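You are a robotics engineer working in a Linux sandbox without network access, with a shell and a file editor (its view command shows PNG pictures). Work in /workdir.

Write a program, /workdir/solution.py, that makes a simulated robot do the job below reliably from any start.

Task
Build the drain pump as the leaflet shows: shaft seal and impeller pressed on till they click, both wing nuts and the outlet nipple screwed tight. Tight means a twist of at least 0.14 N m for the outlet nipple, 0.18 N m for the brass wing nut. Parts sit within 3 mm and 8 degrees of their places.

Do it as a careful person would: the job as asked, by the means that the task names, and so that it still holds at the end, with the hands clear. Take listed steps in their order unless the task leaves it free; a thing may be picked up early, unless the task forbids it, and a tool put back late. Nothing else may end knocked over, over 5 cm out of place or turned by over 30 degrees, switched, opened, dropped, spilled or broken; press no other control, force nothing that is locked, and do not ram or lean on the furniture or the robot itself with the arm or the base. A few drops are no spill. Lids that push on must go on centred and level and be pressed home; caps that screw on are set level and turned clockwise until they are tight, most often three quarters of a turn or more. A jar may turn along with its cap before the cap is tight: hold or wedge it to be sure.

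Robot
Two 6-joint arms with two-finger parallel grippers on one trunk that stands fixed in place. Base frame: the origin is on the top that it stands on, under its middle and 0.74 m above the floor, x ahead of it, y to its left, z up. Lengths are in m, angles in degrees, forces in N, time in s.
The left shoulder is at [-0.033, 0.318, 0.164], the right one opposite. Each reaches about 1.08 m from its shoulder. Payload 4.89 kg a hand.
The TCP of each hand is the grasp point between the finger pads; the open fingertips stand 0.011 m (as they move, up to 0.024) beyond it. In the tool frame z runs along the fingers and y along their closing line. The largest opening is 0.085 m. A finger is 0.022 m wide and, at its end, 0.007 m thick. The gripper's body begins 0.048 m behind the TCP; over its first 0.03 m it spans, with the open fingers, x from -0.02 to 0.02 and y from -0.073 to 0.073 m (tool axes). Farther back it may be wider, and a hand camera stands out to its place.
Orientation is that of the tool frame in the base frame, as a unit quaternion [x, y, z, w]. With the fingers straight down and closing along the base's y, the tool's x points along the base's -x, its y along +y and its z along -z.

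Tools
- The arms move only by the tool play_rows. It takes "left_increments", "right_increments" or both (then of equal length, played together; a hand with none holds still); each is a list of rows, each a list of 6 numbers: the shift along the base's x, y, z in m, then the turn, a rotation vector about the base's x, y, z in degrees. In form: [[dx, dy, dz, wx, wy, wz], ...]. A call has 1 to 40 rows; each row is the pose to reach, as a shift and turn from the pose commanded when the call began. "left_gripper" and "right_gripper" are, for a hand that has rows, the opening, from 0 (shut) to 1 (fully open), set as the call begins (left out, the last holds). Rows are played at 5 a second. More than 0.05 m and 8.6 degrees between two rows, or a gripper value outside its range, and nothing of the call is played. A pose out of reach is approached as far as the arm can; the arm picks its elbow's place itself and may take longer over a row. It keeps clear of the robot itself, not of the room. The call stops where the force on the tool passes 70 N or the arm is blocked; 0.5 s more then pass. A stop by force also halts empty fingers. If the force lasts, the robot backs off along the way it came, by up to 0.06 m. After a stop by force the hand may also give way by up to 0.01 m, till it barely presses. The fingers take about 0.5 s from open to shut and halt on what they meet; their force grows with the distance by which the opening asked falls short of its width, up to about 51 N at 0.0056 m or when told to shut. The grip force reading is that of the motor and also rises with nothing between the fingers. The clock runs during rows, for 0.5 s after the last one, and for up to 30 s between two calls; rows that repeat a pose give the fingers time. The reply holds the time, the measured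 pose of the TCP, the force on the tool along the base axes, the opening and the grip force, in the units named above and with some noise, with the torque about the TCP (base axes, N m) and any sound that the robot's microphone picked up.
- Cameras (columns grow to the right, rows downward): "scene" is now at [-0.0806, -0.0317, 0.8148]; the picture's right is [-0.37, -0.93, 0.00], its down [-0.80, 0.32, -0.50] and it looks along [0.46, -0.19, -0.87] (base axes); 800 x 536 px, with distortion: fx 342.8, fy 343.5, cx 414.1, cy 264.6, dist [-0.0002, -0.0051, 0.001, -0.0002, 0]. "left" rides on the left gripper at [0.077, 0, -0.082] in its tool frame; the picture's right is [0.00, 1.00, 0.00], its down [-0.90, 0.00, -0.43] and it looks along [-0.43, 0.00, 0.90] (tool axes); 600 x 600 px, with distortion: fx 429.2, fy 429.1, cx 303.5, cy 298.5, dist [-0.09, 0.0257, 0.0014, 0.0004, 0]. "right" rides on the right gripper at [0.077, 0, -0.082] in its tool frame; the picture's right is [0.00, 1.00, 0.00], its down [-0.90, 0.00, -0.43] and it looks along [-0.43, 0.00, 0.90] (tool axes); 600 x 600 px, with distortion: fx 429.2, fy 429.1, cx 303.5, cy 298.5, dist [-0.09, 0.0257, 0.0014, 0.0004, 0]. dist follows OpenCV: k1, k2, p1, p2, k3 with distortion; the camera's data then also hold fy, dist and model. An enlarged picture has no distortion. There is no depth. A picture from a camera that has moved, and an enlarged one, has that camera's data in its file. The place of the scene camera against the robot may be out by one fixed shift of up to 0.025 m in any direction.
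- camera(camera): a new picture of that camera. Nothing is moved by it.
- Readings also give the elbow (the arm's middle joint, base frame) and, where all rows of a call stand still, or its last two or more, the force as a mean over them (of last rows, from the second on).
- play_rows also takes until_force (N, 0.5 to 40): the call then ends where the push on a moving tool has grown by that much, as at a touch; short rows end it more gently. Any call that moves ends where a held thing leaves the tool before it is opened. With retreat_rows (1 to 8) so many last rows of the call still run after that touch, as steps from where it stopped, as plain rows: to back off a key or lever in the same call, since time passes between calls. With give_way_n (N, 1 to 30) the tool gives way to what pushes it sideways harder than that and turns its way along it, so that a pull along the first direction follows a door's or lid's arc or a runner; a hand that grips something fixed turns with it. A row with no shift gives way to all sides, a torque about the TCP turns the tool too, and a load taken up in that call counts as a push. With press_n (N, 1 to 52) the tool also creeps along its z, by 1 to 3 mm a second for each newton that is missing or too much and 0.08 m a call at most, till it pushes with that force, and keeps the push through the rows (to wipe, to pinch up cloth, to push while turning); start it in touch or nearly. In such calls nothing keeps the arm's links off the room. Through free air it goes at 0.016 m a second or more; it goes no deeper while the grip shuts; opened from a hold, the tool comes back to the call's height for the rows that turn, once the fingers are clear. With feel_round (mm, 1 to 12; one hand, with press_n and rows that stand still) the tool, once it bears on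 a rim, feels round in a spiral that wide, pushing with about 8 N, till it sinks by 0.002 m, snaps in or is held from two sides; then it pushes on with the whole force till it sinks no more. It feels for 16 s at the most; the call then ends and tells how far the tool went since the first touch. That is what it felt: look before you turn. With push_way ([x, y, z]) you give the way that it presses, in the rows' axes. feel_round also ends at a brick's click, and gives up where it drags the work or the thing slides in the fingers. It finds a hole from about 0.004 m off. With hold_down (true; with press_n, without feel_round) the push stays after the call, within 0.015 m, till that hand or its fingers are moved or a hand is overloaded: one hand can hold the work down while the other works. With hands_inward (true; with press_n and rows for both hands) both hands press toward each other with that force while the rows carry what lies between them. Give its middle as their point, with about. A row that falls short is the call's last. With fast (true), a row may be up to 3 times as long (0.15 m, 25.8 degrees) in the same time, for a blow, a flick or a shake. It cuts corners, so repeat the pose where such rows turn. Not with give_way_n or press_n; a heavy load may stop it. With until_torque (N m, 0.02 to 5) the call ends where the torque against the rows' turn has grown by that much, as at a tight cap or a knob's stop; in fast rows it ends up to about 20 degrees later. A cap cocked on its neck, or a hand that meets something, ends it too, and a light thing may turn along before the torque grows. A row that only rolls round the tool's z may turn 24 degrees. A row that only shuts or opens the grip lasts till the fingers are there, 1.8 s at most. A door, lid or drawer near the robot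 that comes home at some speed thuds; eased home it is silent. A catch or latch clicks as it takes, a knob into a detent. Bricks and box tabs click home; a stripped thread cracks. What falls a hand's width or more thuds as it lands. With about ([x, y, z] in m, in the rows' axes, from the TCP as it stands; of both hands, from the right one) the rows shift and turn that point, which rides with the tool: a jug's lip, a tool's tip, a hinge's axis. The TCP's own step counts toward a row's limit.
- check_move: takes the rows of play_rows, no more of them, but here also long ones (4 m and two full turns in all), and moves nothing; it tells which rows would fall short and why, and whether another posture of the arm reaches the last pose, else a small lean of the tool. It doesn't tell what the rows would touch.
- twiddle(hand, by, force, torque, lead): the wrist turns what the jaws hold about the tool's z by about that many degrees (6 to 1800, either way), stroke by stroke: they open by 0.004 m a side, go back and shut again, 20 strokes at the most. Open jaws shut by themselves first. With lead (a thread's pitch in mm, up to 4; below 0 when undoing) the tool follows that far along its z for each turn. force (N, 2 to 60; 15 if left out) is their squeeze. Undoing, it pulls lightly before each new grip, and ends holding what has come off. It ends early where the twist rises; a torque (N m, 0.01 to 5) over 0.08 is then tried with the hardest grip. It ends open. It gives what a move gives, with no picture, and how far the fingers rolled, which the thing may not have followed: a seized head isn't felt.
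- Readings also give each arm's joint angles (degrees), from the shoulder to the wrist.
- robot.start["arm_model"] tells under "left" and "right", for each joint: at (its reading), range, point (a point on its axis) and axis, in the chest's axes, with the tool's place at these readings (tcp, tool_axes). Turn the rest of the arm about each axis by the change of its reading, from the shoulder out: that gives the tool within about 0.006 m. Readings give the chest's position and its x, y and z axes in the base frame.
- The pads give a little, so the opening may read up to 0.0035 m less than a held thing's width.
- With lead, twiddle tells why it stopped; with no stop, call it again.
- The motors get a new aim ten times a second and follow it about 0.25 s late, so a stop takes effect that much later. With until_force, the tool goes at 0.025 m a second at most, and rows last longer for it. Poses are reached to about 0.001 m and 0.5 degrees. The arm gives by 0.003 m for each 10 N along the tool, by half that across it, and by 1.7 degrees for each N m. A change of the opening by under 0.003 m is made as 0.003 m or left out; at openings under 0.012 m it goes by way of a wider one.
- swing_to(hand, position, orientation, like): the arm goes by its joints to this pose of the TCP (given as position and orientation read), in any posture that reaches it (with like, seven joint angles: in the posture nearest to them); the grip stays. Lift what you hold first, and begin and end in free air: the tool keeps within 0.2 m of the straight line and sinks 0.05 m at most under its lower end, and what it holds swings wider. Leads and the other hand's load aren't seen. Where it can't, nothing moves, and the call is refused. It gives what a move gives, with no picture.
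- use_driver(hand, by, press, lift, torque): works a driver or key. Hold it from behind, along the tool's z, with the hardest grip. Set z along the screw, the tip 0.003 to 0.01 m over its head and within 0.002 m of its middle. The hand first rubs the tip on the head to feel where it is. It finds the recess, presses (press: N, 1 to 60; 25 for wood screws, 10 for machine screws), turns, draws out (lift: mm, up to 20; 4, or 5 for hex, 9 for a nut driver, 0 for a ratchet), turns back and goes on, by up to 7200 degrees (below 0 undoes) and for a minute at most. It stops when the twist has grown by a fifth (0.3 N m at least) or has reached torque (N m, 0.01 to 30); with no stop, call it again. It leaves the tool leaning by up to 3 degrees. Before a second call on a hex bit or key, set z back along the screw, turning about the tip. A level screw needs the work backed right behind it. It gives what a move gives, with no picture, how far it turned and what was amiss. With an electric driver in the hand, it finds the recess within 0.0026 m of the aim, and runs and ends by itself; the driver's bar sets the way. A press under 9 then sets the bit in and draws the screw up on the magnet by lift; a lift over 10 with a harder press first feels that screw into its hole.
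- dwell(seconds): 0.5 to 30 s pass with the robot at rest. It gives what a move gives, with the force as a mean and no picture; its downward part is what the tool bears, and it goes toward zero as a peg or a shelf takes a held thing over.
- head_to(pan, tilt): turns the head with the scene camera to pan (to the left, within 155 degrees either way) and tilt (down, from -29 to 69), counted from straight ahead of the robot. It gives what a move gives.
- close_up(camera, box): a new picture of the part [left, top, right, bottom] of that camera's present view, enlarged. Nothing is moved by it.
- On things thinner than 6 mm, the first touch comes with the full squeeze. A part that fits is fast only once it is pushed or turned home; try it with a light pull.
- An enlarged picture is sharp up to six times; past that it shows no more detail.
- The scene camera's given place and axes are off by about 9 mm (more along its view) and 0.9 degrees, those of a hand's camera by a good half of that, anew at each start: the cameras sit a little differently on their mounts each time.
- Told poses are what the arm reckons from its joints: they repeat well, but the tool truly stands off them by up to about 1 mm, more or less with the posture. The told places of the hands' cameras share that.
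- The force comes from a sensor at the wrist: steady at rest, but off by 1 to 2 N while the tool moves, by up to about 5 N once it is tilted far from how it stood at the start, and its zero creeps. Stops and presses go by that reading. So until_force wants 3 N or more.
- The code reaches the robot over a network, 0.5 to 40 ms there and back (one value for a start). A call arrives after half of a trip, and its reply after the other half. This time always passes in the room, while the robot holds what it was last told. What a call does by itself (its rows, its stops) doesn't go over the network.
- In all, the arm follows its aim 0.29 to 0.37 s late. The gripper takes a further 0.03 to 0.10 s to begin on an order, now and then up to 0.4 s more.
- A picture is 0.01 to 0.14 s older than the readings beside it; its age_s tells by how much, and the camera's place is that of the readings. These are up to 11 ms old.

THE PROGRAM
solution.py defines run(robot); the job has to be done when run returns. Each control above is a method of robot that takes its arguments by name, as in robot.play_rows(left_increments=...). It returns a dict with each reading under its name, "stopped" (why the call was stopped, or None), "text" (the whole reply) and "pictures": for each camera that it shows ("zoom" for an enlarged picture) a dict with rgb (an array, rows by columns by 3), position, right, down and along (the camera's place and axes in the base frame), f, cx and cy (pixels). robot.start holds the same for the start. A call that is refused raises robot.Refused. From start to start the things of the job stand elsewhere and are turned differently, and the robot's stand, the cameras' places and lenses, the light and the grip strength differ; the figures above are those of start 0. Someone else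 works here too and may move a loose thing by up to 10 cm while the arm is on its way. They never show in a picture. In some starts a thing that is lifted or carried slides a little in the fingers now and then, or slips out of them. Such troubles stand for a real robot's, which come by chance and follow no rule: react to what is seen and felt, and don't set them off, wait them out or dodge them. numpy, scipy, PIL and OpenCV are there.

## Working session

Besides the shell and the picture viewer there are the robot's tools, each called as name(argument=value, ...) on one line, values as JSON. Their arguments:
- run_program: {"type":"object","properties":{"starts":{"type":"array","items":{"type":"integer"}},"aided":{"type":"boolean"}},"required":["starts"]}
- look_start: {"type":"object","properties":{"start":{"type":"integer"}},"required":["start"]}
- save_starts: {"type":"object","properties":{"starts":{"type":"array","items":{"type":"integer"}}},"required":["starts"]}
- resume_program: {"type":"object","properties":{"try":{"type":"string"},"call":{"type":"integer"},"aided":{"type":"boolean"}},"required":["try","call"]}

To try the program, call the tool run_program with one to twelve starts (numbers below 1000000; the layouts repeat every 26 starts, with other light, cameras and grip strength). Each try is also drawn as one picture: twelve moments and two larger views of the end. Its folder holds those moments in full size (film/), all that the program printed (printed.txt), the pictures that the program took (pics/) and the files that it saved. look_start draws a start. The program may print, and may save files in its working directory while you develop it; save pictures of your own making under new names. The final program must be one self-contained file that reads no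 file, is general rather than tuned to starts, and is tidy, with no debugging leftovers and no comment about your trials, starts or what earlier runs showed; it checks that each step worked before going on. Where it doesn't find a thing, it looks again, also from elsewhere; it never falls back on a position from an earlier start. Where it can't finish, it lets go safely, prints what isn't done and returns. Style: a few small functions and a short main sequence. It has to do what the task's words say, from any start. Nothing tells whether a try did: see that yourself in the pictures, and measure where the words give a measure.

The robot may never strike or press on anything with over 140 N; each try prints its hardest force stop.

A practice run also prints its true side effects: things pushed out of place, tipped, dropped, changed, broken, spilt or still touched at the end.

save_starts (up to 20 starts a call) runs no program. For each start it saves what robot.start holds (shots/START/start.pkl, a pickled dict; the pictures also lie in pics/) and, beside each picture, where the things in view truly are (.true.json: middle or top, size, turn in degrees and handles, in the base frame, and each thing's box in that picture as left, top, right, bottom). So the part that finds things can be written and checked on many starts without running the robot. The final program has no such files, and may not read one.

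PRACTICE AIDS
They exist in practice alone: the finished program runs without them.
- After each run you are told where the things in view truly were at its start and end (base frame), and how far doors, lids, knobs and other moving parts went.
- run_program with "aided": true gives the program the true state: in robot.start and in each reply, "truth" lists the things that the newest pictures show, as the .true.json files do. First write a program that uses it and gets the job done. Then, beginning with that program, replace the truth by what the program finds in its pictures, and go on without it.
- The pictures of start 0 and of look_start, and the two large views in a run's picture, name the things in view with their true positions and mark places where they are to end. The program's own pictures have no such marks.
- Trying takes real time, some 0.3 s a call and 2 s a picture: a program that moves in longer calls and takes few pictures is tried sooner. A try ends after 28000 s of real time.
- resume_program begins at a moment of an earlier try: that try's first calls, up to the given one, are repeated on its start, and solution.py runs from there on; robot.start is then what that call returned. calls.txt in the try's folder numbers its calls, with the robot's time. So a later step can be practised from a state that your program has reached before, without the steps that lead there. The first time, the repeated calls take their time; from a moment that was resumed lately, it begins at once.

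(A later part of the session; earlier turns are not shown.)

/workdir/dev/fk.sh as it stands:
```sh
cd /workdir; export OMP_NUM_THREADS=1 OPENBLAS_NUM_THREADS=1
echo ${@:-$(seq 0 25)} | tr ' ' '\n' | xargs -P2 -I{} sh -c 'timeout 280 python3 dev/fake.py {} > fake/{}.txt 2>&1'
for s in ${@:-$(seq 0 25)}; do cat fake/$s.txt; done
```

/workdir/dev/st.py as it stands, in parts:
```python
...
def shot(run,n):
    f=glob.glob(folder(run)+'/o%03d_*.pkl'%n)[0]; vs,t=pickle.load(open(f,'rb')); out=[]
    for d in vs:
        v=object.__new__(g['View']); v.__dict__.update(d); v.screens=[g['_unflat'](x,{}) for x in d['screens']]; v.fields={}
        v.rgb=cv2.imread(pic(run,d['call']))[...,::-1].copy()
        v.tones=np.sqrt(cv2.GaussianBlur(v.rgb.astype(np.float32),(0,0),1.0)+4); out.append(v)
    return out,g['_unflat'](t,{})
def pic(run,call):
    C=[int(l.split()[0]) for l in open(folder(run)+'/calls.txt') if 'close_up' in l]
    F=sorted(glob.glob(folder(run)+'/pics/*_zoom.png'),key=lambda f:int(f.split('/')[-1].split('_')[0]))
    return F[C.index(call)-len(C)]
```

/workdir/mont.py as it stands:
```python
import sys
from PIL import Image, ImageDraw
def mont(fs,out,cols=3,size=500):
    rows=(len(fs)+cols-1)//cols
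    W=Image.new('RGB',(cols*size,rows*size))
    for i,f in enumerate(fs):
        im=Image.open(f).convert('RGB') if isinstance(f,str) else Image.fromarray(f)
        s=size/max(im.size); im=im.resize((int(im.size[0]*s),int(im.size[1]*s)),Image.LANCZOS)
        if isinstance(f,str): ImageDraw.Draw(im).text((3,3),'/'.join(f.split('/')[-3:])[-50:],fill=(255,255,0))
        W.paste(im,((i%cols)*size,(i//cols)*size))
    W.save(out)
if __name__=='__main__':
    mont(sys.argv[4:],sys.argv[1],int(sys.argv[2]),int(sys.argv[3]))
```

```bash
cd /workdir && grep -n "STEP 9" -A60 runs/040_start71/log.txt | cut -c1-200 | head -70; python3 - <<'E'
import sys; sys.path.insert(0,'dev')
from st import *
vs,t=shot('040_start71',67); print(vs[-1].call, pic('040_start71',vs[-1].call))
E
ls runs/040_start71 | head -20; grep -h "left the tool" runs/0{35,36,40}_*/log.txt | cut -c1-150
```

```text
141:STEP 9 start the first wing nut call 220 t=335 cpu=35
142-   track nut True (481.1 -410.3 0.0 | 57.4 lean 0.0) share 0.82 o047_nut
143-   track nut True (481.2 -410.4 0.0 | 56.9 lean 0.0) share 0.80 o048_nut
144-  r:reach_rou #228 t=348 (482.1 -410.3 28.6 | 57.0 lean 0.5) w=28.3 g=0 F=[0.  0.1 1.1] T=[-0.02  0.    0.  ]  
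145-  r:reach_rou #229 t=349 (482.2 -410.4 25.7 | 57.0 lean 0.5) w=28.3 g=0 F=[-0.1  0.3  0.7] T=[-0.05 -0.01  0.01]  
146-  r:take    #231 t=352 (481.4 -411.1 50.5 | 57.0 lean 0.5) w=14.8 g=38 F=[ 0.2 -0.1  0. ] T=[ 0.02  0.01 -0.01]  
147-   holds nut True (481.1 -411.2 25.3 | 57.4 lean 0.0) share 0.83 o049_held hold (0.3 -0.1 25.2 | -0.5 lean 0.5)
148-  r:follow  #235 t=365 (129.8 -29.2 89.4 | 43.9 lean 0.5) w=0.0 g=28 F=[-0.1 -0.2  0.9] T=[ 0.03 -0.02  0.01] stopped in row 8 (right hand): the held thing left the tool; the commanded pose is now
149-  r:follow  #236 t=366 (130.4 -27.8 88.2 | 44.3 lean 0.1) w=0.0 g=29 F=[-0.6 -0.2  0.9] T=[ 0.04 -0.08  0.  ]  
150-  r:follow  #237 t=368 (139.6 -46.5 82.3 | 31.3 lean 0.2) w=0.0 g=27 F=[-0.5  0.2  1.2] T=[-0.04 -0.07  0.01]  
151-TROUBLE the right arm was held up on its way ['start_thread', 'line_up', 'hover', 'go', 'travel', 'follow']
152-  r:free_hand #238 t=370 (139.4 -47.8 199.8 | 31.4 lean 0.2) w=0.0 g=29 F=[0.2 0.2 0.2] T=[-0.03  0.03 -0.01]  
153-  r:release #240 t=374 (140.3 -48.0 249.7 | 30.9 lean 0.2) w=28.1 g=0 F=[-0.5  0.3  0.1] T=[-0.03 -0.07 -0.02]  
154-  l:free_hand #241 t=375 (386.2 368.5 419.6 | -165.2 lean 0.3) w=68.4 g=0 F=[-0.2  0.4 -0.3] T=[-0.07 -0.03 -0.01]  
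155-   seen board (202.9 -69.2 0.0 | -8.7 lean 0.0) doubt 0.012 score 0.83
156-   seen motor (230.1 120.8 0.0 | -105.3 lean 0.0) doubt 0.012 score 0.78
157-   seen board (202.1 -68.3 0.0 | -8.7 lean 0.0) doubt 0.012 score 0.78
158-   seen board (202.2 -69.9 0.0 | -8.6 lean 0.0) doubt 0.012 score 0.75
159-   seen motor (229.5 120.9 0.0 | -105.3 lean 0.0) doubt 0.025 score 0.69
160-   seen board (201.9 -70.2 0.0 | -8.6 lean 0.0) doubt 0.012 score 0.70
161-   seen ball (260.3 -445.0 0.0 | 0.0 lean 0.0) doubt 0.012 score 0.91
162-   seen nut (318.0 -397.7 0.0 | 28.1 lean 0.0) doubt 0.012 score 0.73
163-   seen nipple (605.7 -608.7 0.0 | 0.0 lean 0.0) doubt 0.012 score 0.63
164-   seen nipple (603.9 -607.0 0.0 | -0.0 lean 0.0) doubt 0.012 score 0.70
165-   seen board (202.6 -69.7 0.0 | -8.7 lean 0.0) doubt 0.012 score 0.75
166-   seen motor (230.1 120.3 0.0 | -105.1 lean 0.0) doubt 0.012 score 0.82
167-   seen nipple (604.0 -610.4 0.0 | 0.0 lean 0.0) doubt 0.012 score 0.65
168-   seen board (201.6 -70.7 0.0 | -8.6 lean 0.0) doubt 0.012 score 0.67
169-   seen nipple (603.2 -607.1 0.0 | 0.0 lean 0.0) doubt 0.012 score 0.61
170-   seen nipple (603.0 -609.4 0.0 | -0.0 lean 0.0) doubt 0.012 score 0.69
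171-   seen nipple (605.8 -608.9 0.0 | 0.0 lean 0.0) doubt 0.012 score 0.63
172-   seen board (205.7 -69.3 0.0 | -8.7 lean 0.0) doubt 0.012 score 0.72
173-   seen motor (231.1 120.7 0.0 | -105.3 lean 0.0) doubt 0.012 score 0.78
174-   seen board (202.7 -69.6 0.0 | -8.7 lean 0.0) doubt 0.012 score 0.75
175-   seen motor (230.2 120.4 0.0 | -105.2 lean 0.0) doubt 0.012 score 0.82
176-   seen board (201.9 -70.1 0.0 | -8.6 lean 0.0) doubt 0.012 score 0.66
177-   seen ball (258.8 -442.8 0.0 | -0.0 lean 0.0) doubt 0.012 score 0.94
178-   seen nut (316.8 -397.1 0.0 | 41.5 lean 0.0) doubt 0.012 score 0.62
179-   track nut True (318.6 -397.3 0.0 | 26.2 lean 0.0) share 0.82 o050_nut
180-   track nut True (318.7 -397.1 0.0 | 27.4 lean 0.0) share 0.77 o051_nut
181-  r:reach_rou #318 t=580 (319.7 -397.6 31.3 | 27.5 lean 11.9) w=28.1 g=0 F=[-0.3  0.1  0.9] T=[ 0.02 -0.05  0.03]  
182-  r:reach_rou #319 t=581 (318.7 -397.2 28.3 | 27.5 lean 11.9) w=28.1 g=0 F=[-0.7  0.1  0.7] T=[ 0.03 -0.1   0.02]  
183-  r:take    #321 t=584 (323.1 -395.3 52.6 | 27.4 lean 11.8) w=14.8 g=39 F=[-0.9  0.4 -0.1] T=[-0.03 -0.11  0.03]  
184-   holds nut True (322.7 -394.7 24.2 | 27.3 lean 0.0) share 0.81 o052_held hold (0.1 -0.7 28.4 | 0.0 lean 11.8)
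185-   holds nut True (350.8 -390.5 27.4 | 56.8 lean 0.0) share 0.88 o053_held hold (0.2 -0.2 28.0 | 0.6 lean 11.8)
186-  r:set_down #326 t=588 (350.2 -390.1 40.2 | 58.0 lean 11.7) w=14.8 g=39 F=[-0.6  0.1  0.6] T=[ 0.02 -0.08  0.04]  
187-  r:lower   #327 t=590 (349.8 -390.1 28.0 | 58.0 lean 11.8) w=14.8 g=39 F=[-0.4 -0.1  1.1] T=[ 0.03 -0.11  0.04] stopped in row 8 (right hand): the force on the tool changed by as much as was aske
188-  r:release #329 t=594 (355.2 -381.8 76.9 | 58.0 lean 11.8) w=28.1 g=0 F=[-0.1  0.3 -0.2] T=[-0.03  0.    0.  ]  
189-   seen nipple (605.9 -608.4 0.0 | -0.0 lean 0.0) doubt 0.012 score 0.64
190-   seen nut (349.8 -390.9 0.0 | 57.6 lean 0.0) doubt 0.012 score 0.69
191-   seen board (202.7 -69.8 0.0 | -8.7 lean 0.0) doubt 0.012 score 0.76
192-   seen motor (230.2 120.2 0.0 | -105.1 lean 0.0) doubt 0.012 score 0.82
193-   seen board (201.8 -70.3 0.0 | -8.5 lean 0.0) doubt 0.012 score 0.66
194-   seen nut (350.9 -390.1 0.0 | 57.7 lean 0.0) doubt 0.012 score 0.76
195-   seen motor (228.1 119.2 0.0 | -105.4 lean 0.0) doubt 0.025 score 0.73
196-   seen board (201.5 -68.8 0.0 | -8.7 lean 0.0) doubt 0.012 score 0.65
197-   seen nut (350.4 -391.2 0.0 | 57.8 lean 0.0) doubt 0.012 score 0.78
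198-   seen nut (350.1 -390.9 0.0 | 70.0 lean 0.0) doubt 0.012 score 0.66
199-   seen nipple (605.7 -608.7 0.0 | 0.0 lean 0.0) doubt 0.012 score 0.56
200-   seen nut (349.8 -391.2 0.0 | 57.6 lean 0.0) doubt 0.012 score 0.75
201-   seen board (202.9 -69.6 0.0 | -8.6 lean 0.0) doubt 0.012 score 0.73
619 /workdir/runs/040_start71/pics/677_zoom.png
calls.txt
film
film.png
log.txt
o001_cal.jpg
o001_cal.pkl
o002_ball.jpg
o002_ball.pkl
o003_nut.jpg
o003_nut.pkl
o004_motor.jpg
o004_motor.pkl
o005_pump.jpg
o005_pump.pkl
o006_held.jpg
o006_held.pkl
o007_held.jpg
o007_held.pkl
o008_cal.jpg
o008_cal.pkl
  r:follow  #162 t=214 (414.5 -339.8 201.2 | 129.2 lean 0.4) w=0.0 g=32 F=[ 0.4 -1.   0. ] T=[0.15 0.05 0.  ] stopped in row 7 (right hand): the held 
  r:press_hom #155 t=241 (378.9 -539.8 151.7 | 58.5 lean 0.2) w=9.0 g=0 F=[-0.3  0.1 -0.5] T=[-0.01 -0.03  0.  ] stopped in row 4 (right hand): the he
  l:follow  #43 t=85 (278.5 -5.7 417.1 | 144.6 lean 0.3) w=0.0 g=31 F=[ 1.2 -0.1 -0.6] T=[0.01 0.14 0.  ] stopped in row 14 (left hand): the held thin
  r:follow  #230 t=341 (349.0 -428.4 209.0 | 49.4 lean 0.2) w=0.0 g=29 F=[ 0.4 -0.5 -0.4] T=[0.08 0.01 0.02] stopped in row 4 (right hand): the held t
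  r:follow  #273 t=425 (377.6 -388.0 199.6 | 44.6 lean 11.7) w=0.0 g=41 F=[-0.4  0.6 -0.1] T=[-0.12 -0.06  0.03] stopped in row 3 (right hand): the he
  r:take    #261 t=400 (395.3 -434.6 76.2 | 158.6 lean 0.3) w=0.0 g=42 F=[-0.4  0.1 -0.8] T=[-0.01 -0.05 -0.01] stopped in row 6 (right hand): the hel
  r:follow  #64 t=110 (288.7 -47.1 211.6 | 159.0 lean 0.1) w=15.5 g=0 F=[0.3 0.4 0.2] T=[-0.08  0.03  0.  ] stopped in row 4 (right hand): the held th
  r:press_hom #159 t=248 (317.4 -356.8 146.9 | -153.0 lean 0.2) w=9.7 g=0 F=[ 0.2  0.1 -0.3] T=[0.   0.02 0.  ] stopped in row 4 (right hand): the hel
  r:press_hom #172 t=289 (350.6 -360.1 147.7 | -154.3 lean 0.5) w=8.0 g=0 F=[-0.2 -0.3  1. ] T=[ 0.06 -0.03  0.  ] stopped in row 4 (right hand): the 
  r:press_hom #121 t=190 (337.6 -412.0 151.6 | 83.0 lean 0.5) w=9.2 g=0 F=[ 0.4  0.2 -0.7] T=[-0.02  0.   -0.02] stopped in row 4 (right hand): the he
  r:press_hom #196 t=279 (230.6 119.6 144.5 | 168.3 lean 0.1) w=10.0 g=0 F=[0.4 0.4 0.1] T=[-0.05  0.06 -0.02] stopped in row 4 (right hand): the held
  r:press_hom #114 t=166 (297.9 -252.2 143.3 | 138.5 lean 0.1) w=8.3 g=0 F=[-0.3  0.3 -0.3] T=[-0.03 -0.02  0.01] stopped in row 3 (right hand): the h
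  r:take    #172 t=243 (732.1 -506.8 84.9 | -28.0 lean 0.3) w=0.0 g=28 F=[ 0.2  0.  -0.2] T=[ 0.01  0.02 -0.01] stopped in row 4 (right hand): the hel
  r:take    #187 t=266 (733.3 -505.2 84.8 | -25.8 lean 0.0) w=0.0 g=31 F=[-0.2  0.2 -0.3] T=[ 0.   -0.02 -0.04] stopped in row 4 (right hand): the hel
  r:press_hom #100 t=154 (346.3 -415.9 148.7 | 59.2 lean 0.3) w=9.6 g=0 F=[-0.2 -0.3  0.1] T=[ 0.04 -0.02  0.  ] stopped in row 3 (right hand): the he
  r:press_hom #169 t=265 (167.9 -92.1 146.4 | -75.9 lean 0.2) w=9.9 g=0 F=[-0.1  0.1  0.6] T=[-0.01 -0.05 -0.02] stopped in row 3 (right hand): the he
  l:go_straig #149 t=291 (260.0 90.1 51.4 | 111.1 lean 0.5) w=0.0 g=10 F=[ 1.3 -0.8  0.4] T=[ 0.13  0.19 -0.02] stopped in row 2 (left hand): the held
  r:press_hom #75 t=107 (378.7 -538.5 132.9 | 168.9 lean 0.5) w=10.0 g=0 F=[ 0.4 -0.5 -0.3] T=[ 0.09  0.03 -0.01] stopped in row 4 (right hand): the h
  r:follow  #244 t=352 (417.0 -446.2 116.2 | -128.5 lean 0.5) w=0.0 g=33 F=[-0.2 -0.7  0.3] T=[ 0.07 -0.03 -0.02] stopped in row 12 (right hand): the 
  r:follow  #230 t=352 (200.5 -64.1 51.7 | -11.6 lean 0.1) w=0.0 g=31 F=[ 0.1 -0.1 -0.1] T=[ 0.    0.03 -0.02] stopped in row 15 (right hand): the hel
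  r:follow  #311 t=507 (395.9 -245.6 51.4 | -95.8 lean 0.2) w=0.0 g=35 F=[-0.8 -0.9 -0.4] T=[ 0.1  -0.13  0.  ] stopped in row 4 (right hand): the hel
  r:follow  #235 t=365 (129.8 -29.2 89.4 | 43.9 lean 0.5) w=0.0 g=28 F=[-0.1 -0.2  0.9] T=[ 0.03 -0.02  0.01] stopped in row 8 (right hand): the held 
  r:follow  #409 t=806 (369.7 -325.2 62.0 | 111.5 lean 0.2) w=0.0 g=32 F=[-0.2 -0.2  0.4] T=[ 0.04 -0.04 -0.01] stopped in row 9 (right hand): the hel
  r:take    #250 t=379 (296.5 -505.3 50.9 | 54.4 lean 23.9) w=0.0 g=32 F=[-0.9 -1.4 -0.8] T=[ 0.13 -0.13 -0.06] stopped in row 4 (right hand): the hel
```

```bash
cd /workdir && python3 mont.py v/a.jpg 2 600 runs/040_start71/o067_nut.jpg runs/040_start71/pics/676_zoom.png runs/040_start71/pics/675_zoom.png runs/040_start71/film.png; cat runs/040_start71/printed.txt | cut -c1-400; ls runs/040_start71/pics | wc -l
```

```text
Gave up: found no nut. Not done: start the second wing nut; run the second wing nut down; tighten the wing nuts; put the ball in; start the nipple; run the nipple down; tighten the nipple. END t=2352 pics=383 cpu=598 ['9:the right arm was held up on its way', '9:the right arm was held up on its way', '11:the nut was not where it had been seen', '11:the nut was not where it had been seen', '11:foun
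772Traceback (most recent call last):
  File "/workdir/mont.py", line 13, in <module>
    mont(sys.argv[4:],sys.argv[1],int(sys.argv[2]),int(sys.argv[3]))
    ~~~~^^^^^^^^^^^^^^^^^^^^^^^^^^^^^^^^^^^^^^^^^^^^^^^^^^^^^^^^^^^^
  File "/workdir/mont.py", line 7, in mont
    im=Image.open(f).convert('RGB') if isinstance(f,str) else Image.fromarray(f)
       ~~~~~~~~~~^^^
    fp = builtins.open(filename, "rb")
FileNotFoundError: [Errno 2] No such file or directory: 'runs/040_start71/pics/675_zoom.png'
```

View /workdir/v/a.jpg

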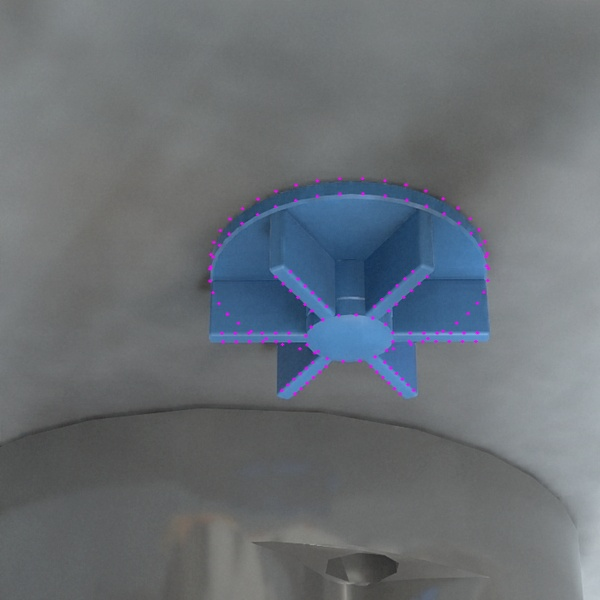

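```bash
cd /workdir && ls runs/040_start71/pics | sed -n 668,682p; python3 mont.py v/a.jpg 2 600 runs/040_start71/o067_nut.jpg runs/040_start71/pics/677_zoom.png runs/040_start71/pics/676_zoom.png runs/040_start71/o066_nut.jpg
```

```text
874_zoom.png
877_zoom.json
877_zoom.png
880_zoom.json
880_zoom.png
882_zoom.json
882_zoom.png
884_zoom.json
884_zoom.png
886_zoom.json
886_zoom.png
888_zoom.json
888_zoom.png
890_zoom.json
890_zoom.png
```

View /workdir/v/a.jpg

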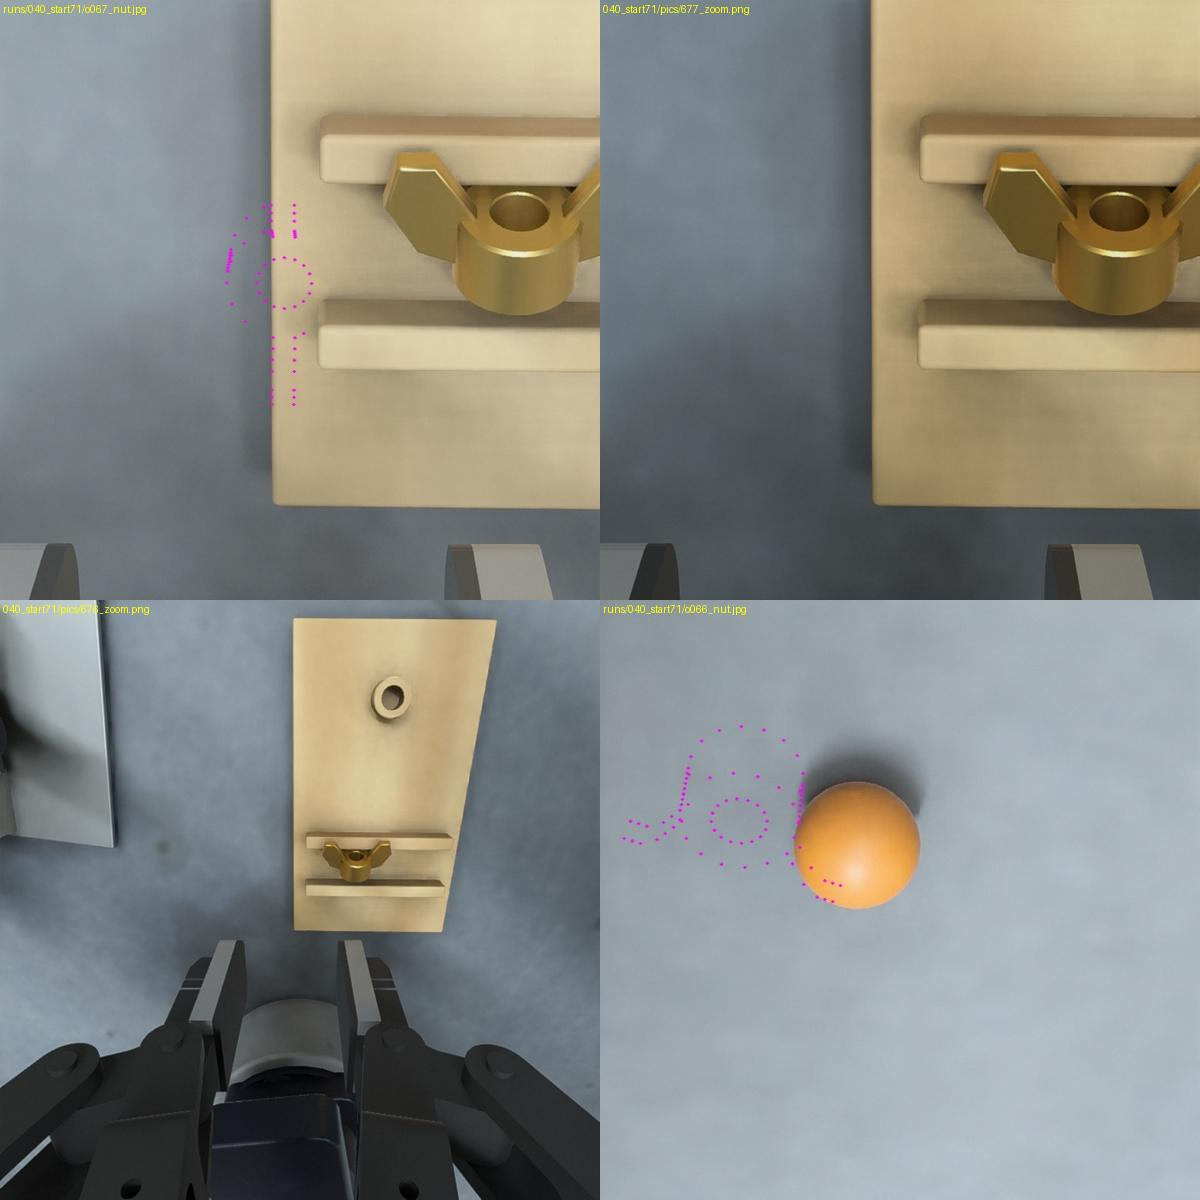

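```bash
cd /workdir && F=""; for s in 63 65 66 68 70 73; do for k in seal nipple nut; do F="$F $(ls runs/040_start$s/o*_$k.jpg | head -1)"; done; done; python3 mont.py v/a.jpg 6 260 $F $(ls runs/035_start44/o0{59,60,61,62,63}_*.jpg) ; grep -n "left the tool" -A14 runs/035_start44/log.txt | cut -c1-170 | head -40; grep -n "left the tool" -A30 runs/035_start45/log.txt | cut -c1-170 | head -50
```

```text
154:  r:follow  #230 t=341 (349.0 -428.4 209.0 | 49.4 lean 0.2) w=0.0 g=29 F=[ 0.4 -0.5 -0.4] T=[0.08 0.01 0.02] stopped in row 4 (right hand): the held thing left the to
155-TROUBLE the right arm was held up on its way ['start_thread', 'line_up', 'hover', 'go', 'travel', 'follow']
156-  r:free_hand #233 t=344 (338.8 -442.6 202.9 | 34.6 lean 0.8) w=0.0 g=29 F=[ 0.7  0.3 -0.1] T=[ 0.    0.08 -0.01]  
157-  r:release #235 t=348 (338.6 -443.5 252.9 | 34.6 lean 0.8) w=28.1 g=0 F=[ 0.4 -0.3 -0.4] T=[0.06 0.02 0.02]  
158-  l:free_hand #236 t=348 (-147.0 162.2 420.0 | 75.0 lean 0.0) w=85.0 g=0 F=[ 0.9 -0.8  0.7] T=[ 0.13  0.12 -0.01]  
159-   seen nipple (573.8 -553.6 0.0 | 0.0 lean 0.0) doubt 0.012 score 0.74
160-   seen ball (412.0 -314.8 0.0 | 0.0 lean 0.0) doubt 0.012 score 0.97
161-   seen nut (489.6 -487.9 0.0 | 137.3 lean 0.0) doubt 0.012 score 0.60
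162-   seen ball (413.7 -315.0 0.0 | 0.0 lean 0.0) doubt 0.012 score 0.92
163-   seen nut (290.5 -435.7 0.0 | 10.7 lean 0.0) doubt 0.012 score 0.50
164-   track nipple True (574.5 -551.3 0.0 | 0.0 lean 0.0) share 0.91 o049_nipple
165-   track nut True (490.3 -485.7 0.0 | 135.8 lean 0.0) share 0.83 o050_nut
166-   track nut True (490.4 -485.6 0.0 | 136.8 lean 0.0) share 0.75 o051_nut
167-  r:reach_rou #246 t=365 (491.5 -485.7 29.2 | 136.6 lean 0.3) w=28.5 g=0 F=[ 0.3 -0.1  0.3] T=[0.05 0.   0.03]  
168-  r:reach_rou #247 t=366 (491.1 -486.0 26.1 | 136.6 lean 0.3) w=28.5 g=0 F=[ 0.3 -0.1  0.1] T=[0.01 0.03 0.03]  
179:  r:follow  #273 t=425 (377.6 -388.0 199.6 | 44.6 lean 11.7) w=0.0 g=41 F=[-0.4  0.6 -0.1] T=[-0.12 -0.06  0.03] stopped in row 3 (right hand): the held thing left th
180-TROUBLE the right arm was held up on its way ['start_thread', 'fetch', 'make_handy', 'relocate', 'set_down', 'go', 'travel', 'follow']
181-  r:free_hand #276 t=428 (361.5 -382.4 200.1 | 33.8 lean 11.9) w=0.0 g=40 F=[-0.1  0.6 -0.1] T=[-0.08 -0.03  0.02]  
182-  r:release #278 t=432 (369.7 -376.6 248.7 | 33.8 lean 11.9) w=28.1 g=0 F=[-0.7  0.3 -0.8] T=[-0.08 -0.08  0.03]  
183-  l:free_hand #279 t=433 (-147.3 163.5 420.3 | 75.0 lean 0.0) w=68.4 g=0 F=[-0.1 -1.   0.1] T=[ 0.15 -0.03 -0.01]  
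184-   seen motor (320.4 -270.6 0.0 | -151.0 lean 0.0) doubt 0.012 score 0.80
185-   seen ball (260.3 -445.4 0.0 | -0.0 lean 0.0) doubt 0.012 score 0.89
186-   seen motor (321.4 -270.7 0.0 | -150.9 lean 0.0) doubt 0.012 score 0.75
187-   seen ball (262.4 -445.9 0.0 | 0.0 lean 0.0) doubt 0.012 score 0.92
188-   seen nipple (605.7 -607.8 0.0 | -0.0 lean 0.0) doubt 0.012 score 0.61
189-   seen ball (258.1 -445.8 0.0 | -0.0 lean 0.0) doubt 0.012 score 0.84
190-   seen motor (320.6 -268.9 0.0 | -150.9 lean 0.0) doubt 0.012 score 0.90
191-   seen ball (260.5 -444.1 0.0 | 0.0 lean 0.0) doubt 0.012 score 0.95
192-   seen motor (319.8 -271.5 0.0 | -150.9 lean 0.0) doubt 0.012 score 0.84
193-   seen board (201.5 -70.3 0.0 | -8.3 lean 0.0) doubt 0.012 score 0.75
194-   seen motor (321.3 -270.5 0.0 | -150.9 lean 0.0) doubt 0.012 score 0.85
195-   seen nut (403.1 -273.2 0.0 | 158.2 lean 0.0) doubt 0.012 score 0.45
196-TROUBLE neither hand can move the nut ['start_thread', 'fetch', 'make_handy', 'relocate']
197-  r:free_hand #293 t=473 (357.5 -239.5 305.0 | -120.0 lean 0.5) w=85.2 g=0 F=[-0.2  1.2 -0.5] T=[-0.18 -0.02 -0.01]  
198-  l:free_hand #294 t=474 (-147.4 163.5 420.3 | 75.0 lean 0.0) w=68.4 g=0 F=[-0.1 -1.  -0.1] T=[ 0.15 -0.03  0.  ]  
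199-TROUBLE neither hand can move the nut ['start_thread', 'fetch', 'make_handy', 'relocate']
200-  r:free_hand #295 t=475 (357.5 -239.5 304.9 | -120.0 lean 0.5) w=85.2 g=0 F=[ 0.   1.2 -0.3] T=[-0.17  0.    0.  ]  
201-  l:free_hand #296 t=476 (-147.4 163.5 420.3 | 75.0 lean 0.0) w=68.4 g=0 F=[-0.1 -1.   0.1] T=[ 0.15 -0.03  0.  ]  
202-TROUBLE neither hand can move the nut ['start_thread', 'fetch', 'make_handy', 'relocate']
203-  r:free_hand #297 t=477 (357.5 -239.5 305.0 | -120.0 lean 0.5) w=85.2 g=0 F=[ 0.   1.4 -0.5] T=[-0.2  -0.01 -0.01]  
204-  l:free_hand #298 t=478 (-147.4 163.5 420.3 | 75.0 lean 0.0) w=68.4 g=0 F=[-0.1 -0.9  0. ] T=[ 0.14 -0.04  0.  ]  
205-TROUBLE neither hand can move the nut ['start_thread', 'fetch', 'make_handy', 'relocate']
206-  r:free_hand #299 t=480 (357.5 -239.5 305.0 | -120.0 lean 0.5) w=85.2 g=0 F=[ 0.   1.3 -0.5] T=[-0.19  0.01 -0.01]  
207-  l:free_hand #300 t=481 (-147.4 163.5 420.3 | 75.0 lean 0.0) w=68.4 g=0 F=[-0.2 -1.1  0.1] T=[ 0.17 -0.04  0.  ]  
208-TROUBLE neither hand can move the nut ['start_thread', 'fetch', 'make_handy', 'relocate']
209-  r:free_hand #301 t=482 (357.5 -239.5 305.0 | -120.0 lean 0.5) w=85.2 g=0 F=[-0.1  1.2 -0.7] T=[-0.17 -0.01 -0.01]  
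```

View /workdir/v/a.jpg

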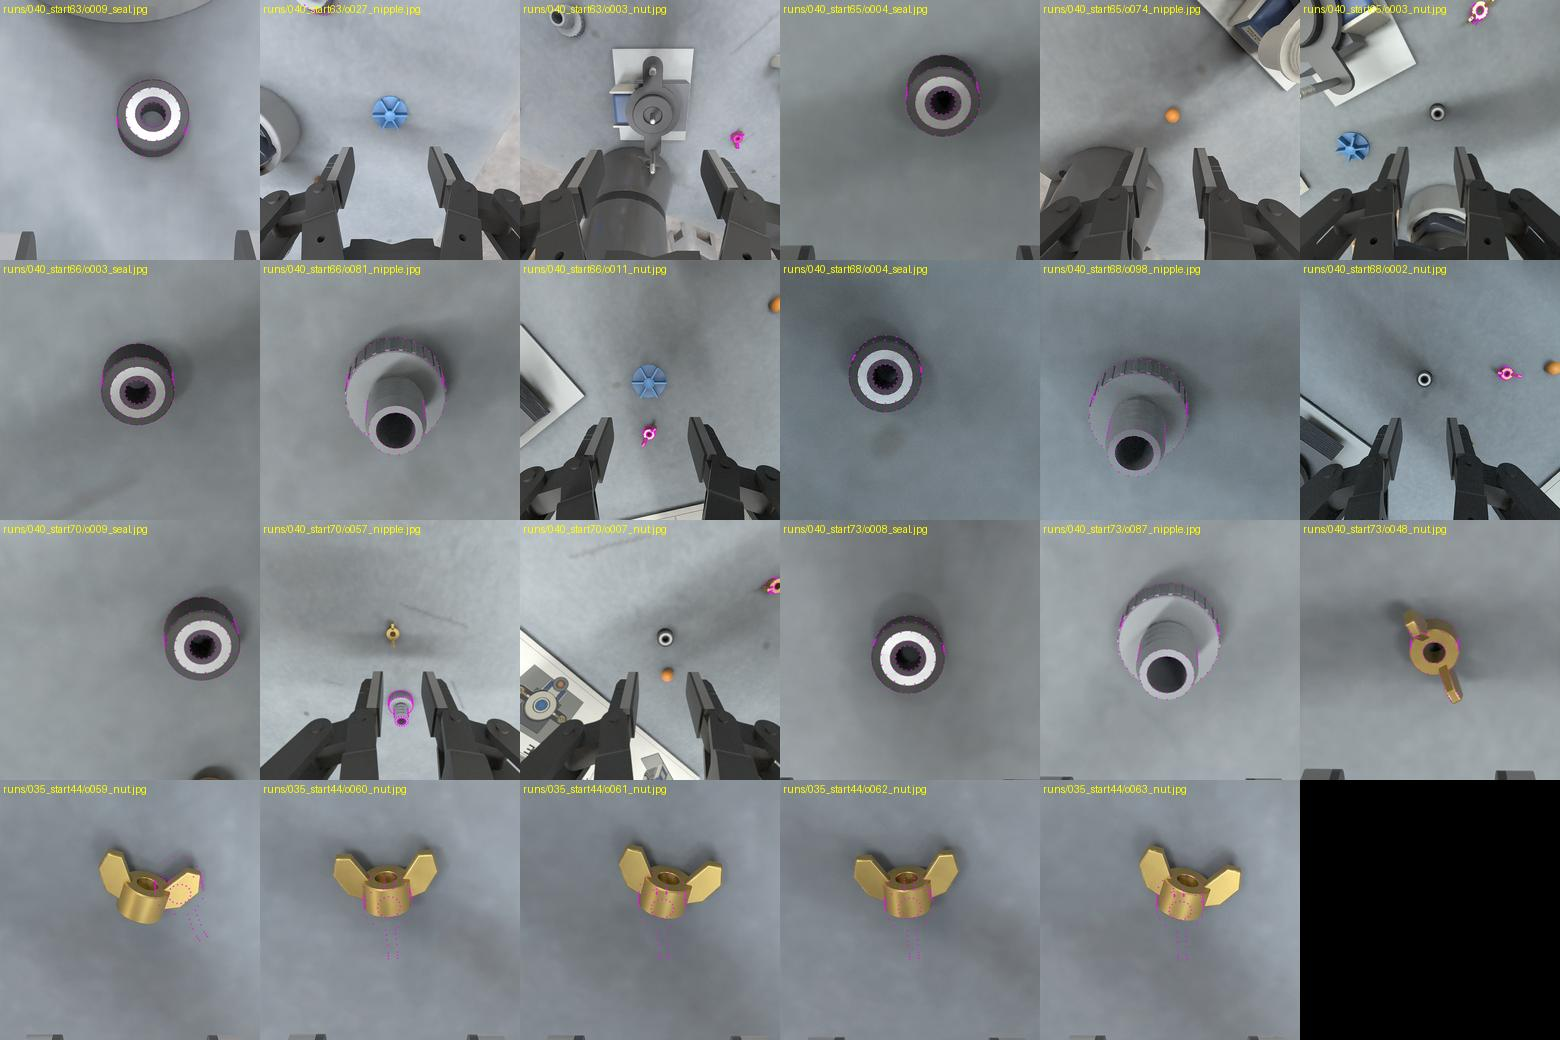

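```bash
cd /workdir && cp -r src src_bak_040 && cat dev/ed.py && cat dev/fake.py && cat dev/fks.sh dev/data.py
```

```text
def sub(p,*pairs):
    p='/workdir/src/'+p; s=open(p).read()
    for a,b in pairs:
        assert s.count(a)==1,(p,s.count(a),a); s=s.replace(a,b)
    open(p,'w').write(s)
def cut(p,a,b,new):
    p='/workdir/src/'+p; s=open(p).read(); i=s.index(a); j=s.index(b,i) if b else len(s)
    open(p,'w').write(s[:i]+new+s[j:])
"""Kinematic stand-in for the robot, with truth-based perception: tests the planning only."""
import sys,time,pickle,traceback,numpy as np
sys.path.insert(0,'/workdir/dev')
from data import *
from scipy.spatial.transform import Rotation as Rot
MODS='a_geo b_shapes c_see d_kin e_arm f_plan g_find h_hand i_build'.split()
def simulate(s,seed=0,verbose=False):
    g=lib(*MODS); G=type('G',(),g); frame=g['frame']; inv=np.linalg.inv; rng=np.random.default_rng(seed)
    st=pickle.load(open(f'/workdir/shots/{s}/start.pkl','rb'))
    T=[g['Thing'](g['KINDS'][t['name'].split()[-1]],tpose(g,t)) for t in L[s]]
    if not any(t.name=='leaflet' for t in T): T.append(g['Thing'](g['KINDS']['leaflet'],frame((-.174,.079,0),(0,0,85))))
    for t in T: t.mounted=False
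    log=[]
    class R:
        Refused=type('Refused',(Exception,),{})
        def __init__(r):
            r.start=st; r.q={h:np.delete(np.array(st[h+'_joint angles'],float),2) for h in ('left','right')}
            r.pose={h:frame(st[h+'_position'])@frame(turn=Rot.from_quat(st[h+'_orientation']).as_rotvec(degrees=True)) for h in r.q}
            r.w={h:.085 for h in r.q}; r.held={h:None for h in r.q}; r.t=0; r.pan=0; r.worst={}; r.pics=0; r.fz=0; r.calls=0; r.hs=[]; r.step=''; r.turns={h:[999,-999] for h in r.q}
        def reply(r,text=''):
            o={'stopped':None,'text':text,'clock':r.t}
            for h in r.q:
                o.update({h+'_position':r.pose[h][:3,3].round(4),h+'_orientation':Rot.from_matrix(r.pose[h][:3,:3]).as_quat(),h+'_width':r.w[h],h+'_joint angles':np.insert(r.q[h],2,0),
                  h+'_wrist_force':[0,0,r.fz],h+'_ft_torque':[0,0,1.0*(r.held[h] is not None)],h+'_grip_force':0})
            return o
        def check(r,h):
            o='left' if h=='right' else 'right'; held=r.held[h]
            B=g['body'](h,r.q[h],r.w[h],held[0].at(held[1]).balls if held else g['NOTHING'])[0]
            def note(k,v):
                if v<r.worst.get(k,(9,))[0]: r.worst[k]=(round(float(v),3),r.step,round(r.t))
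            note(h+'-arm',g['ball_gaps'](B,g['body'](o,r.q[o],r.w[o])[0]).min()); note(h+'-mast',g['ball_gaps'](B,g['MAST']).min())
            r.turns[h]=[min(r.turns[h][0],round(r.q[h][0])),max(r.turns[h][1],round(r.q[h][0]))]
            for t in T:
                if any(x and x[0] is t for x in r.held.values()): continue
                gaps=g['thing_gaps'](t,B); near=g['apart'](t.pose,r.pose[h])<(.125 if t.mounted or t.name in('motor','board') else .06) and t.name!='leaflet'
                note(h+'-'+t.name,gaps[6:58 if near else None].min())
        def play_rows(r,**k):
            h='left' if 'left_increments' in k else 'right'; rows=np.array(k[h+'_increments']); assert 1<=len(rows)<=40,len(rows); r.calls+=1
            if h+'_gripper' in k:
                w=k[h+'_gripper']*.085
                if r.held[h] and w>r.w[h]+.003:
                    t=r.held[h][0]; r.held[h]=None; t.pose=g['upright'](t.pose)
                    if t.pose[2,3]<.03: t.pose[2,3]=0; log.append('put %s %s by %s'%(t.name,t.pose[:2,3].round(2),h))
                    else:
                        t.mounted=True; t.pose[2,3]={'ring':.0655,'ball':.096,'seal':.071,'impeller':.083,'housing':.0712}.get(t.name,t.pose[2,3])
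                if not r.held[h]:
                    r.w[h]=w
                    for t in T:
                        gr=g['THREADS'][t.name].grip if t.mounted and t.name in g['THREADS'] else g['GRIPS'].get(t.name)
                        if gr and w<gr.width*.001:
                            p=(inv(t.pose)@r.pose[h]@frame((0,0,g['fingertips'](gr.width*.001))))[:3,3]*1000
                            if abs(np.hypot(*p[:2])-gr.aside)<7 and abs(p[2]-gr.tips)<(4 if t.name=='motor' else 9) and (not t.mounted or t.name in('nut','nipple')):
                                r.held[h]=(t,inv(r.pose[h])@t.pose); r.w[h]=gr.width*.001
                                if not t.mounted: log.append('take %s by %s tilt %.0f'%(t.name,h,180-g['lean'](r.pose[h])))
            p0=r.pose[h]; prev=p0; r.fz=-5 if abs(rows[-1][2]-.0025)<1e-6 else r.fz if not rows.any() else 0
            for row in rows:
                p=g['displaced'](p0,row); d=g['difference'](prev,p)
                pure=np.linalg.norm(d[:3])<1e-6 and np.linalg.norm(np.cross(d[3:],p[:3,2]))<.5
                assert np.linalg.norm(d[:3])<=.05 and np.linalg.norm(d[3:])<=(24 if pure else 8.6),('row too long',d)
                q=g['joints_for'](h,p)[0]
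                if abs(r.q[h][1]+83)<25 and abs(r.q[h][0])>150: q=r.q[h]
                assert np.isfinite(q).all(),('unreachable',h,r.step,r.q[h].round(),p[:3,3])
                assert abs(q-r.q[h]).max()<30,('jump',h,r.step,q.round(),r.q[h].round())
                r.q[h]=q; r.pose[h]=prev=p; r.t+=.2
                if r.held[h]: r.held[h][0].pose=p@r.held[h][1]
                r.check(h)
                if r.held[h] and not r.held[h][0].mounted and g['apart'](p,next(t for t in T if t.name=='motor').pose)>(-1 if r.held[h][0].name=='motor' else .12): r.hs.append(r.held[h][0].pose[2,3])
            r.t+=.5
            return r.reply('heard: snap' if 'press_n' in k else '')
        def swing_to(r,hand,position,orientation,like):
            r.q[hand]=np.delete(like,2); r.pose[hand]=g['links'](hand,r.q[hand])[-1][0]; r.t+=4; return r.reply()
        def head_to(r,pan,tilt): r.pan=pan; r.t+=2; return r.reply()
        def close_up(r,camera,box):
            r.pics+=1
            if camera=='scene':
                a,b=np.radians(r.pan),np.radians(69); al=np.array([np.cos(a)*np.cos(b),np.sin(a)*np.cos(b),-np.sin(b)]); ri=np.array([np.sin(a),-np.cos(a),0])
                pos=np.array([-.14,0,.82])+.06*np.array([np.cos(a),np.sin(a),0]); f,cx,cy,W=343,414,265,800
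            else:
                P=r.pose[camera]; pos=g['carry'](P,g['CAMERA']); al=P[:3,:3]@g['SIGHT']; ri=P[:3,1]; f,cx,cy,W=429,300,300,600
            k=W/(box[2]-box[0])
            return {'pictures':{'zoom':dict(rgb=np.zeros((int(k*(box[3]-box[1])),W,3),np.uint8),f=f*k,cx=(cx-box[0])*k,cy=(cy-box[1])*k,position=pos,right=ri,down=np.cross(al,ri),along=al)}}
    robot=R()
    def visible(view,t):
        keep=view.screens; view.screens=[x for x in T if x.name=='leaflet' and x is not t]
        v=view.shows(g['carry'](t.pose,t.shape.edges[:,:3])).mean(); view.screens=keep; return v
    def noisy(view,t):
        e=.02 if view.tool is None else .004
        return g['Thing'](t.kind,frame((*rng.normal(0,e,2),0))@t.pose,score=.7)
    g['sightings']=lambda view,kind,area:[noisy(view,t) for t in T if t.name==kind.name and not t.mounted and t.pose[2,3]<.03 and visible(view,t)>.75 and (t.pose[:2,3]>area[0]).all() and (t.pose[:2,3]<area[1]).all() and not(view.tool is None and t.name in('nut','seal','ball','board') and rng.random()<.4)]
    g['leaflet_in']=lambda view,guess=None:next((noisy(view,t) for t in T if t.name=='leaflet' and visible(view,t)>.3),None)
    def track(views,thing,reach,turns=(0,),freedom=None):
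        t=min((t for t in T if t.name==thing.name),key=lambda t:g['apart'](t.pose,thing.pose))
        if t.mounted: return True
        if g['apart'](t.pose,thing.pose)>reach+.004 or max(visible(v,t) for v in views)<.2: log.append('UNSEEN %s %.2f'%(t.name,visible(views[-1],t))); return False
        thing.pose,thing.doubt=t.pose.copy(),.002; return True
    g['track']=g['locate']=track
    g['align']=lambda views,thing:(log.append('cal on %s %d views, vis %s'%(thing.name,len(views),round(min(visible(v,next(t for t in T if t.name==thing.name)) for v in views),1))),track(views,thing,.05))[1]*1.
    g['measure_hold']=lambda bench,arm:robot.held[arm.hand] is not None
    g['tinted']=lambda *a:True; g['red_on_seat']=lambda b:1.*any(t.name=='ring' and t.mounted for t in T)
    att=g['attempt']
    def attempt(bench,step,*d):
        def wrapped(bench,*d):
            robot.step=step.__name__+str(d[:1] if d and isinstance(d[0],str) else '')
            try: step(bench,*d)
            except g['Trouble'] as e: log.append('TROUBLE %s: %s'%(robot.step,e)); raise
            if step.__name__ in('find_parts','stand_motor'): log.append('%s t=%.0f'%(robot.step,robot.t))
        robot.bench=bench
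        return att(bench,wrapped,*d)
    g['attempt']=attempt; g['print']=lambda *a:log.append(' '.join(map(str,a))[:110])
    t0=time.process_time()
    try: g['run'](robot)
    except Exception as e: log.append('CRASH '+traceback.format_exc()[-900:])
    m=next(t for t in L[s] if 'motor' in t['name'])['centre']
    print(f'L{s} t={robot.t:.0f} h={np.percentile(robot.hs or [0],[50,90,100]).round(2).tolist()}'.replace(', ','/')+f' cpu={time.process_time()-t0:.0f} motor {m[:2]} r={np.hypot(m[0]-.06,m[1]+.42):.2f} turns {robot.turns}',{k:v for k,v in robot.worst.items() if v[0]<(.02 if 'arm' in k else .004)})
    print('    '+'; '.join(l for l in log if verbose or not (l.startswith('take') and l.endswith('right tilt 0') and 'motor' not in l)),flush=True)
    return g,robot,T
if __name__=='__main__':
    for s in map(int,sys.argv[1:]): simulate(s)
cd /workdir; sh dev/fk.sh "$@" > fake/all.txt 2>&1
python3 - <<'P'
import re
t=open('/workdir/fake/all.txt').read()
for b in re.split(r'(?m)^(?=L\d+ )',t)[1:]:
    h=b.split('\n')[0]; print(' '.join(h.split()[:4]),h[h.rfind('} {')+2:],'|',' '.join('%s:%s%s'%(n,a[0],x) for n,a,x in re.findall(r'take (\w+) by (\w+) tilt (\d+)',b)),'|',*sorted(set(re.findall(r'(?:TROUBLE|Gave|CRASH)[^;\n]{0,70}',b))), b[-300:] if 'CRASH' in b else '')
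P
import pickle,glob,cv2,numpy as np,sys
sys.path.insert(0,'/workdir')
from layouts import L
def lib(*names):
    g={}
    for n in names: exec(compile(open(f'/workdir/src/{n}.py').read(),n,'exec'),g)
    return g
def undist(p):
    if 'dist' not in p: return p
    K=np.array([[p['f'],0,p['cx']],[0,p['fy'],p['cy']],[0,0,1]]); K2=K.copy(); K2[1,1]=p['f']
    q=dict(p); q['rgb']=cv2.undistort(p['rgb'],K,np.array(p['dist']),None,K2); return q
SURV={int(f.split('start')[1].split('/')[0]):f for f in glob.glob('/workdir/runs/00[89]_start*/survey.pkl')}
def survey(s):
    import kin
    st=pickle.load(open(f'/workdir/shots/{s}/start.pkl','rb')); q={}; out=[]
    qof=lambda h,p:kin.ik(h,p,kin.down(np.array(0.)))[0]
    for h in kin.SIDE: q[h]=qof(h,np.array(st[h+'_position'])*[1,1,0]+[0,0,.39])
    q1=q['right'][0]
    for i,(k,p,r) in enumerate(pickle.load(open(SURV[s],'rb'))[0]):
        if k=='right': q[k]=qof(k,[.44,-.42,.39]); q[k][0]=q1; q[k][5]=(-135,-45,45,135)[i-5]
        if k=='left': q[k][5]=(0,80)[i-9]
        out.append((k,undist(p),{h+'_joint angles':np.insert(q[h],2,0) for h in q}))
    return out
def truth(s,name): return [t for t in L[s] if t['name'].endswith(name)]
def mkview(g,k,p,r):
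    q={h:np.delete(np.array(r[h+'_joint angles'],float),2) for h in ('left','right')}
    B={h:g['body'](h,q[h],0.085)[0] for h in q}; tool=None
    if k in B: tool=g['links'](k,q[k])[-1][0]; B[k]=B[k][:38]
    return g['View'](p,np.zeros(6),np.vstack([*B.values(),g['MAST']]),tool,0.085)
def tpose(g,t):
    pose=g['frame']((*t['centre'][:2],t['foot_top_z'][0]),(0,0,t['yaw']))
    return pose@g['frame']({'housing':(0,0.0215,0),'board':(.04,0,0)}.get(t['name'].split()[-1],(0,0,0)))
def tr(s,name):
    return truth(s,{'ring':'sealing ring'}.get(name,name))
```

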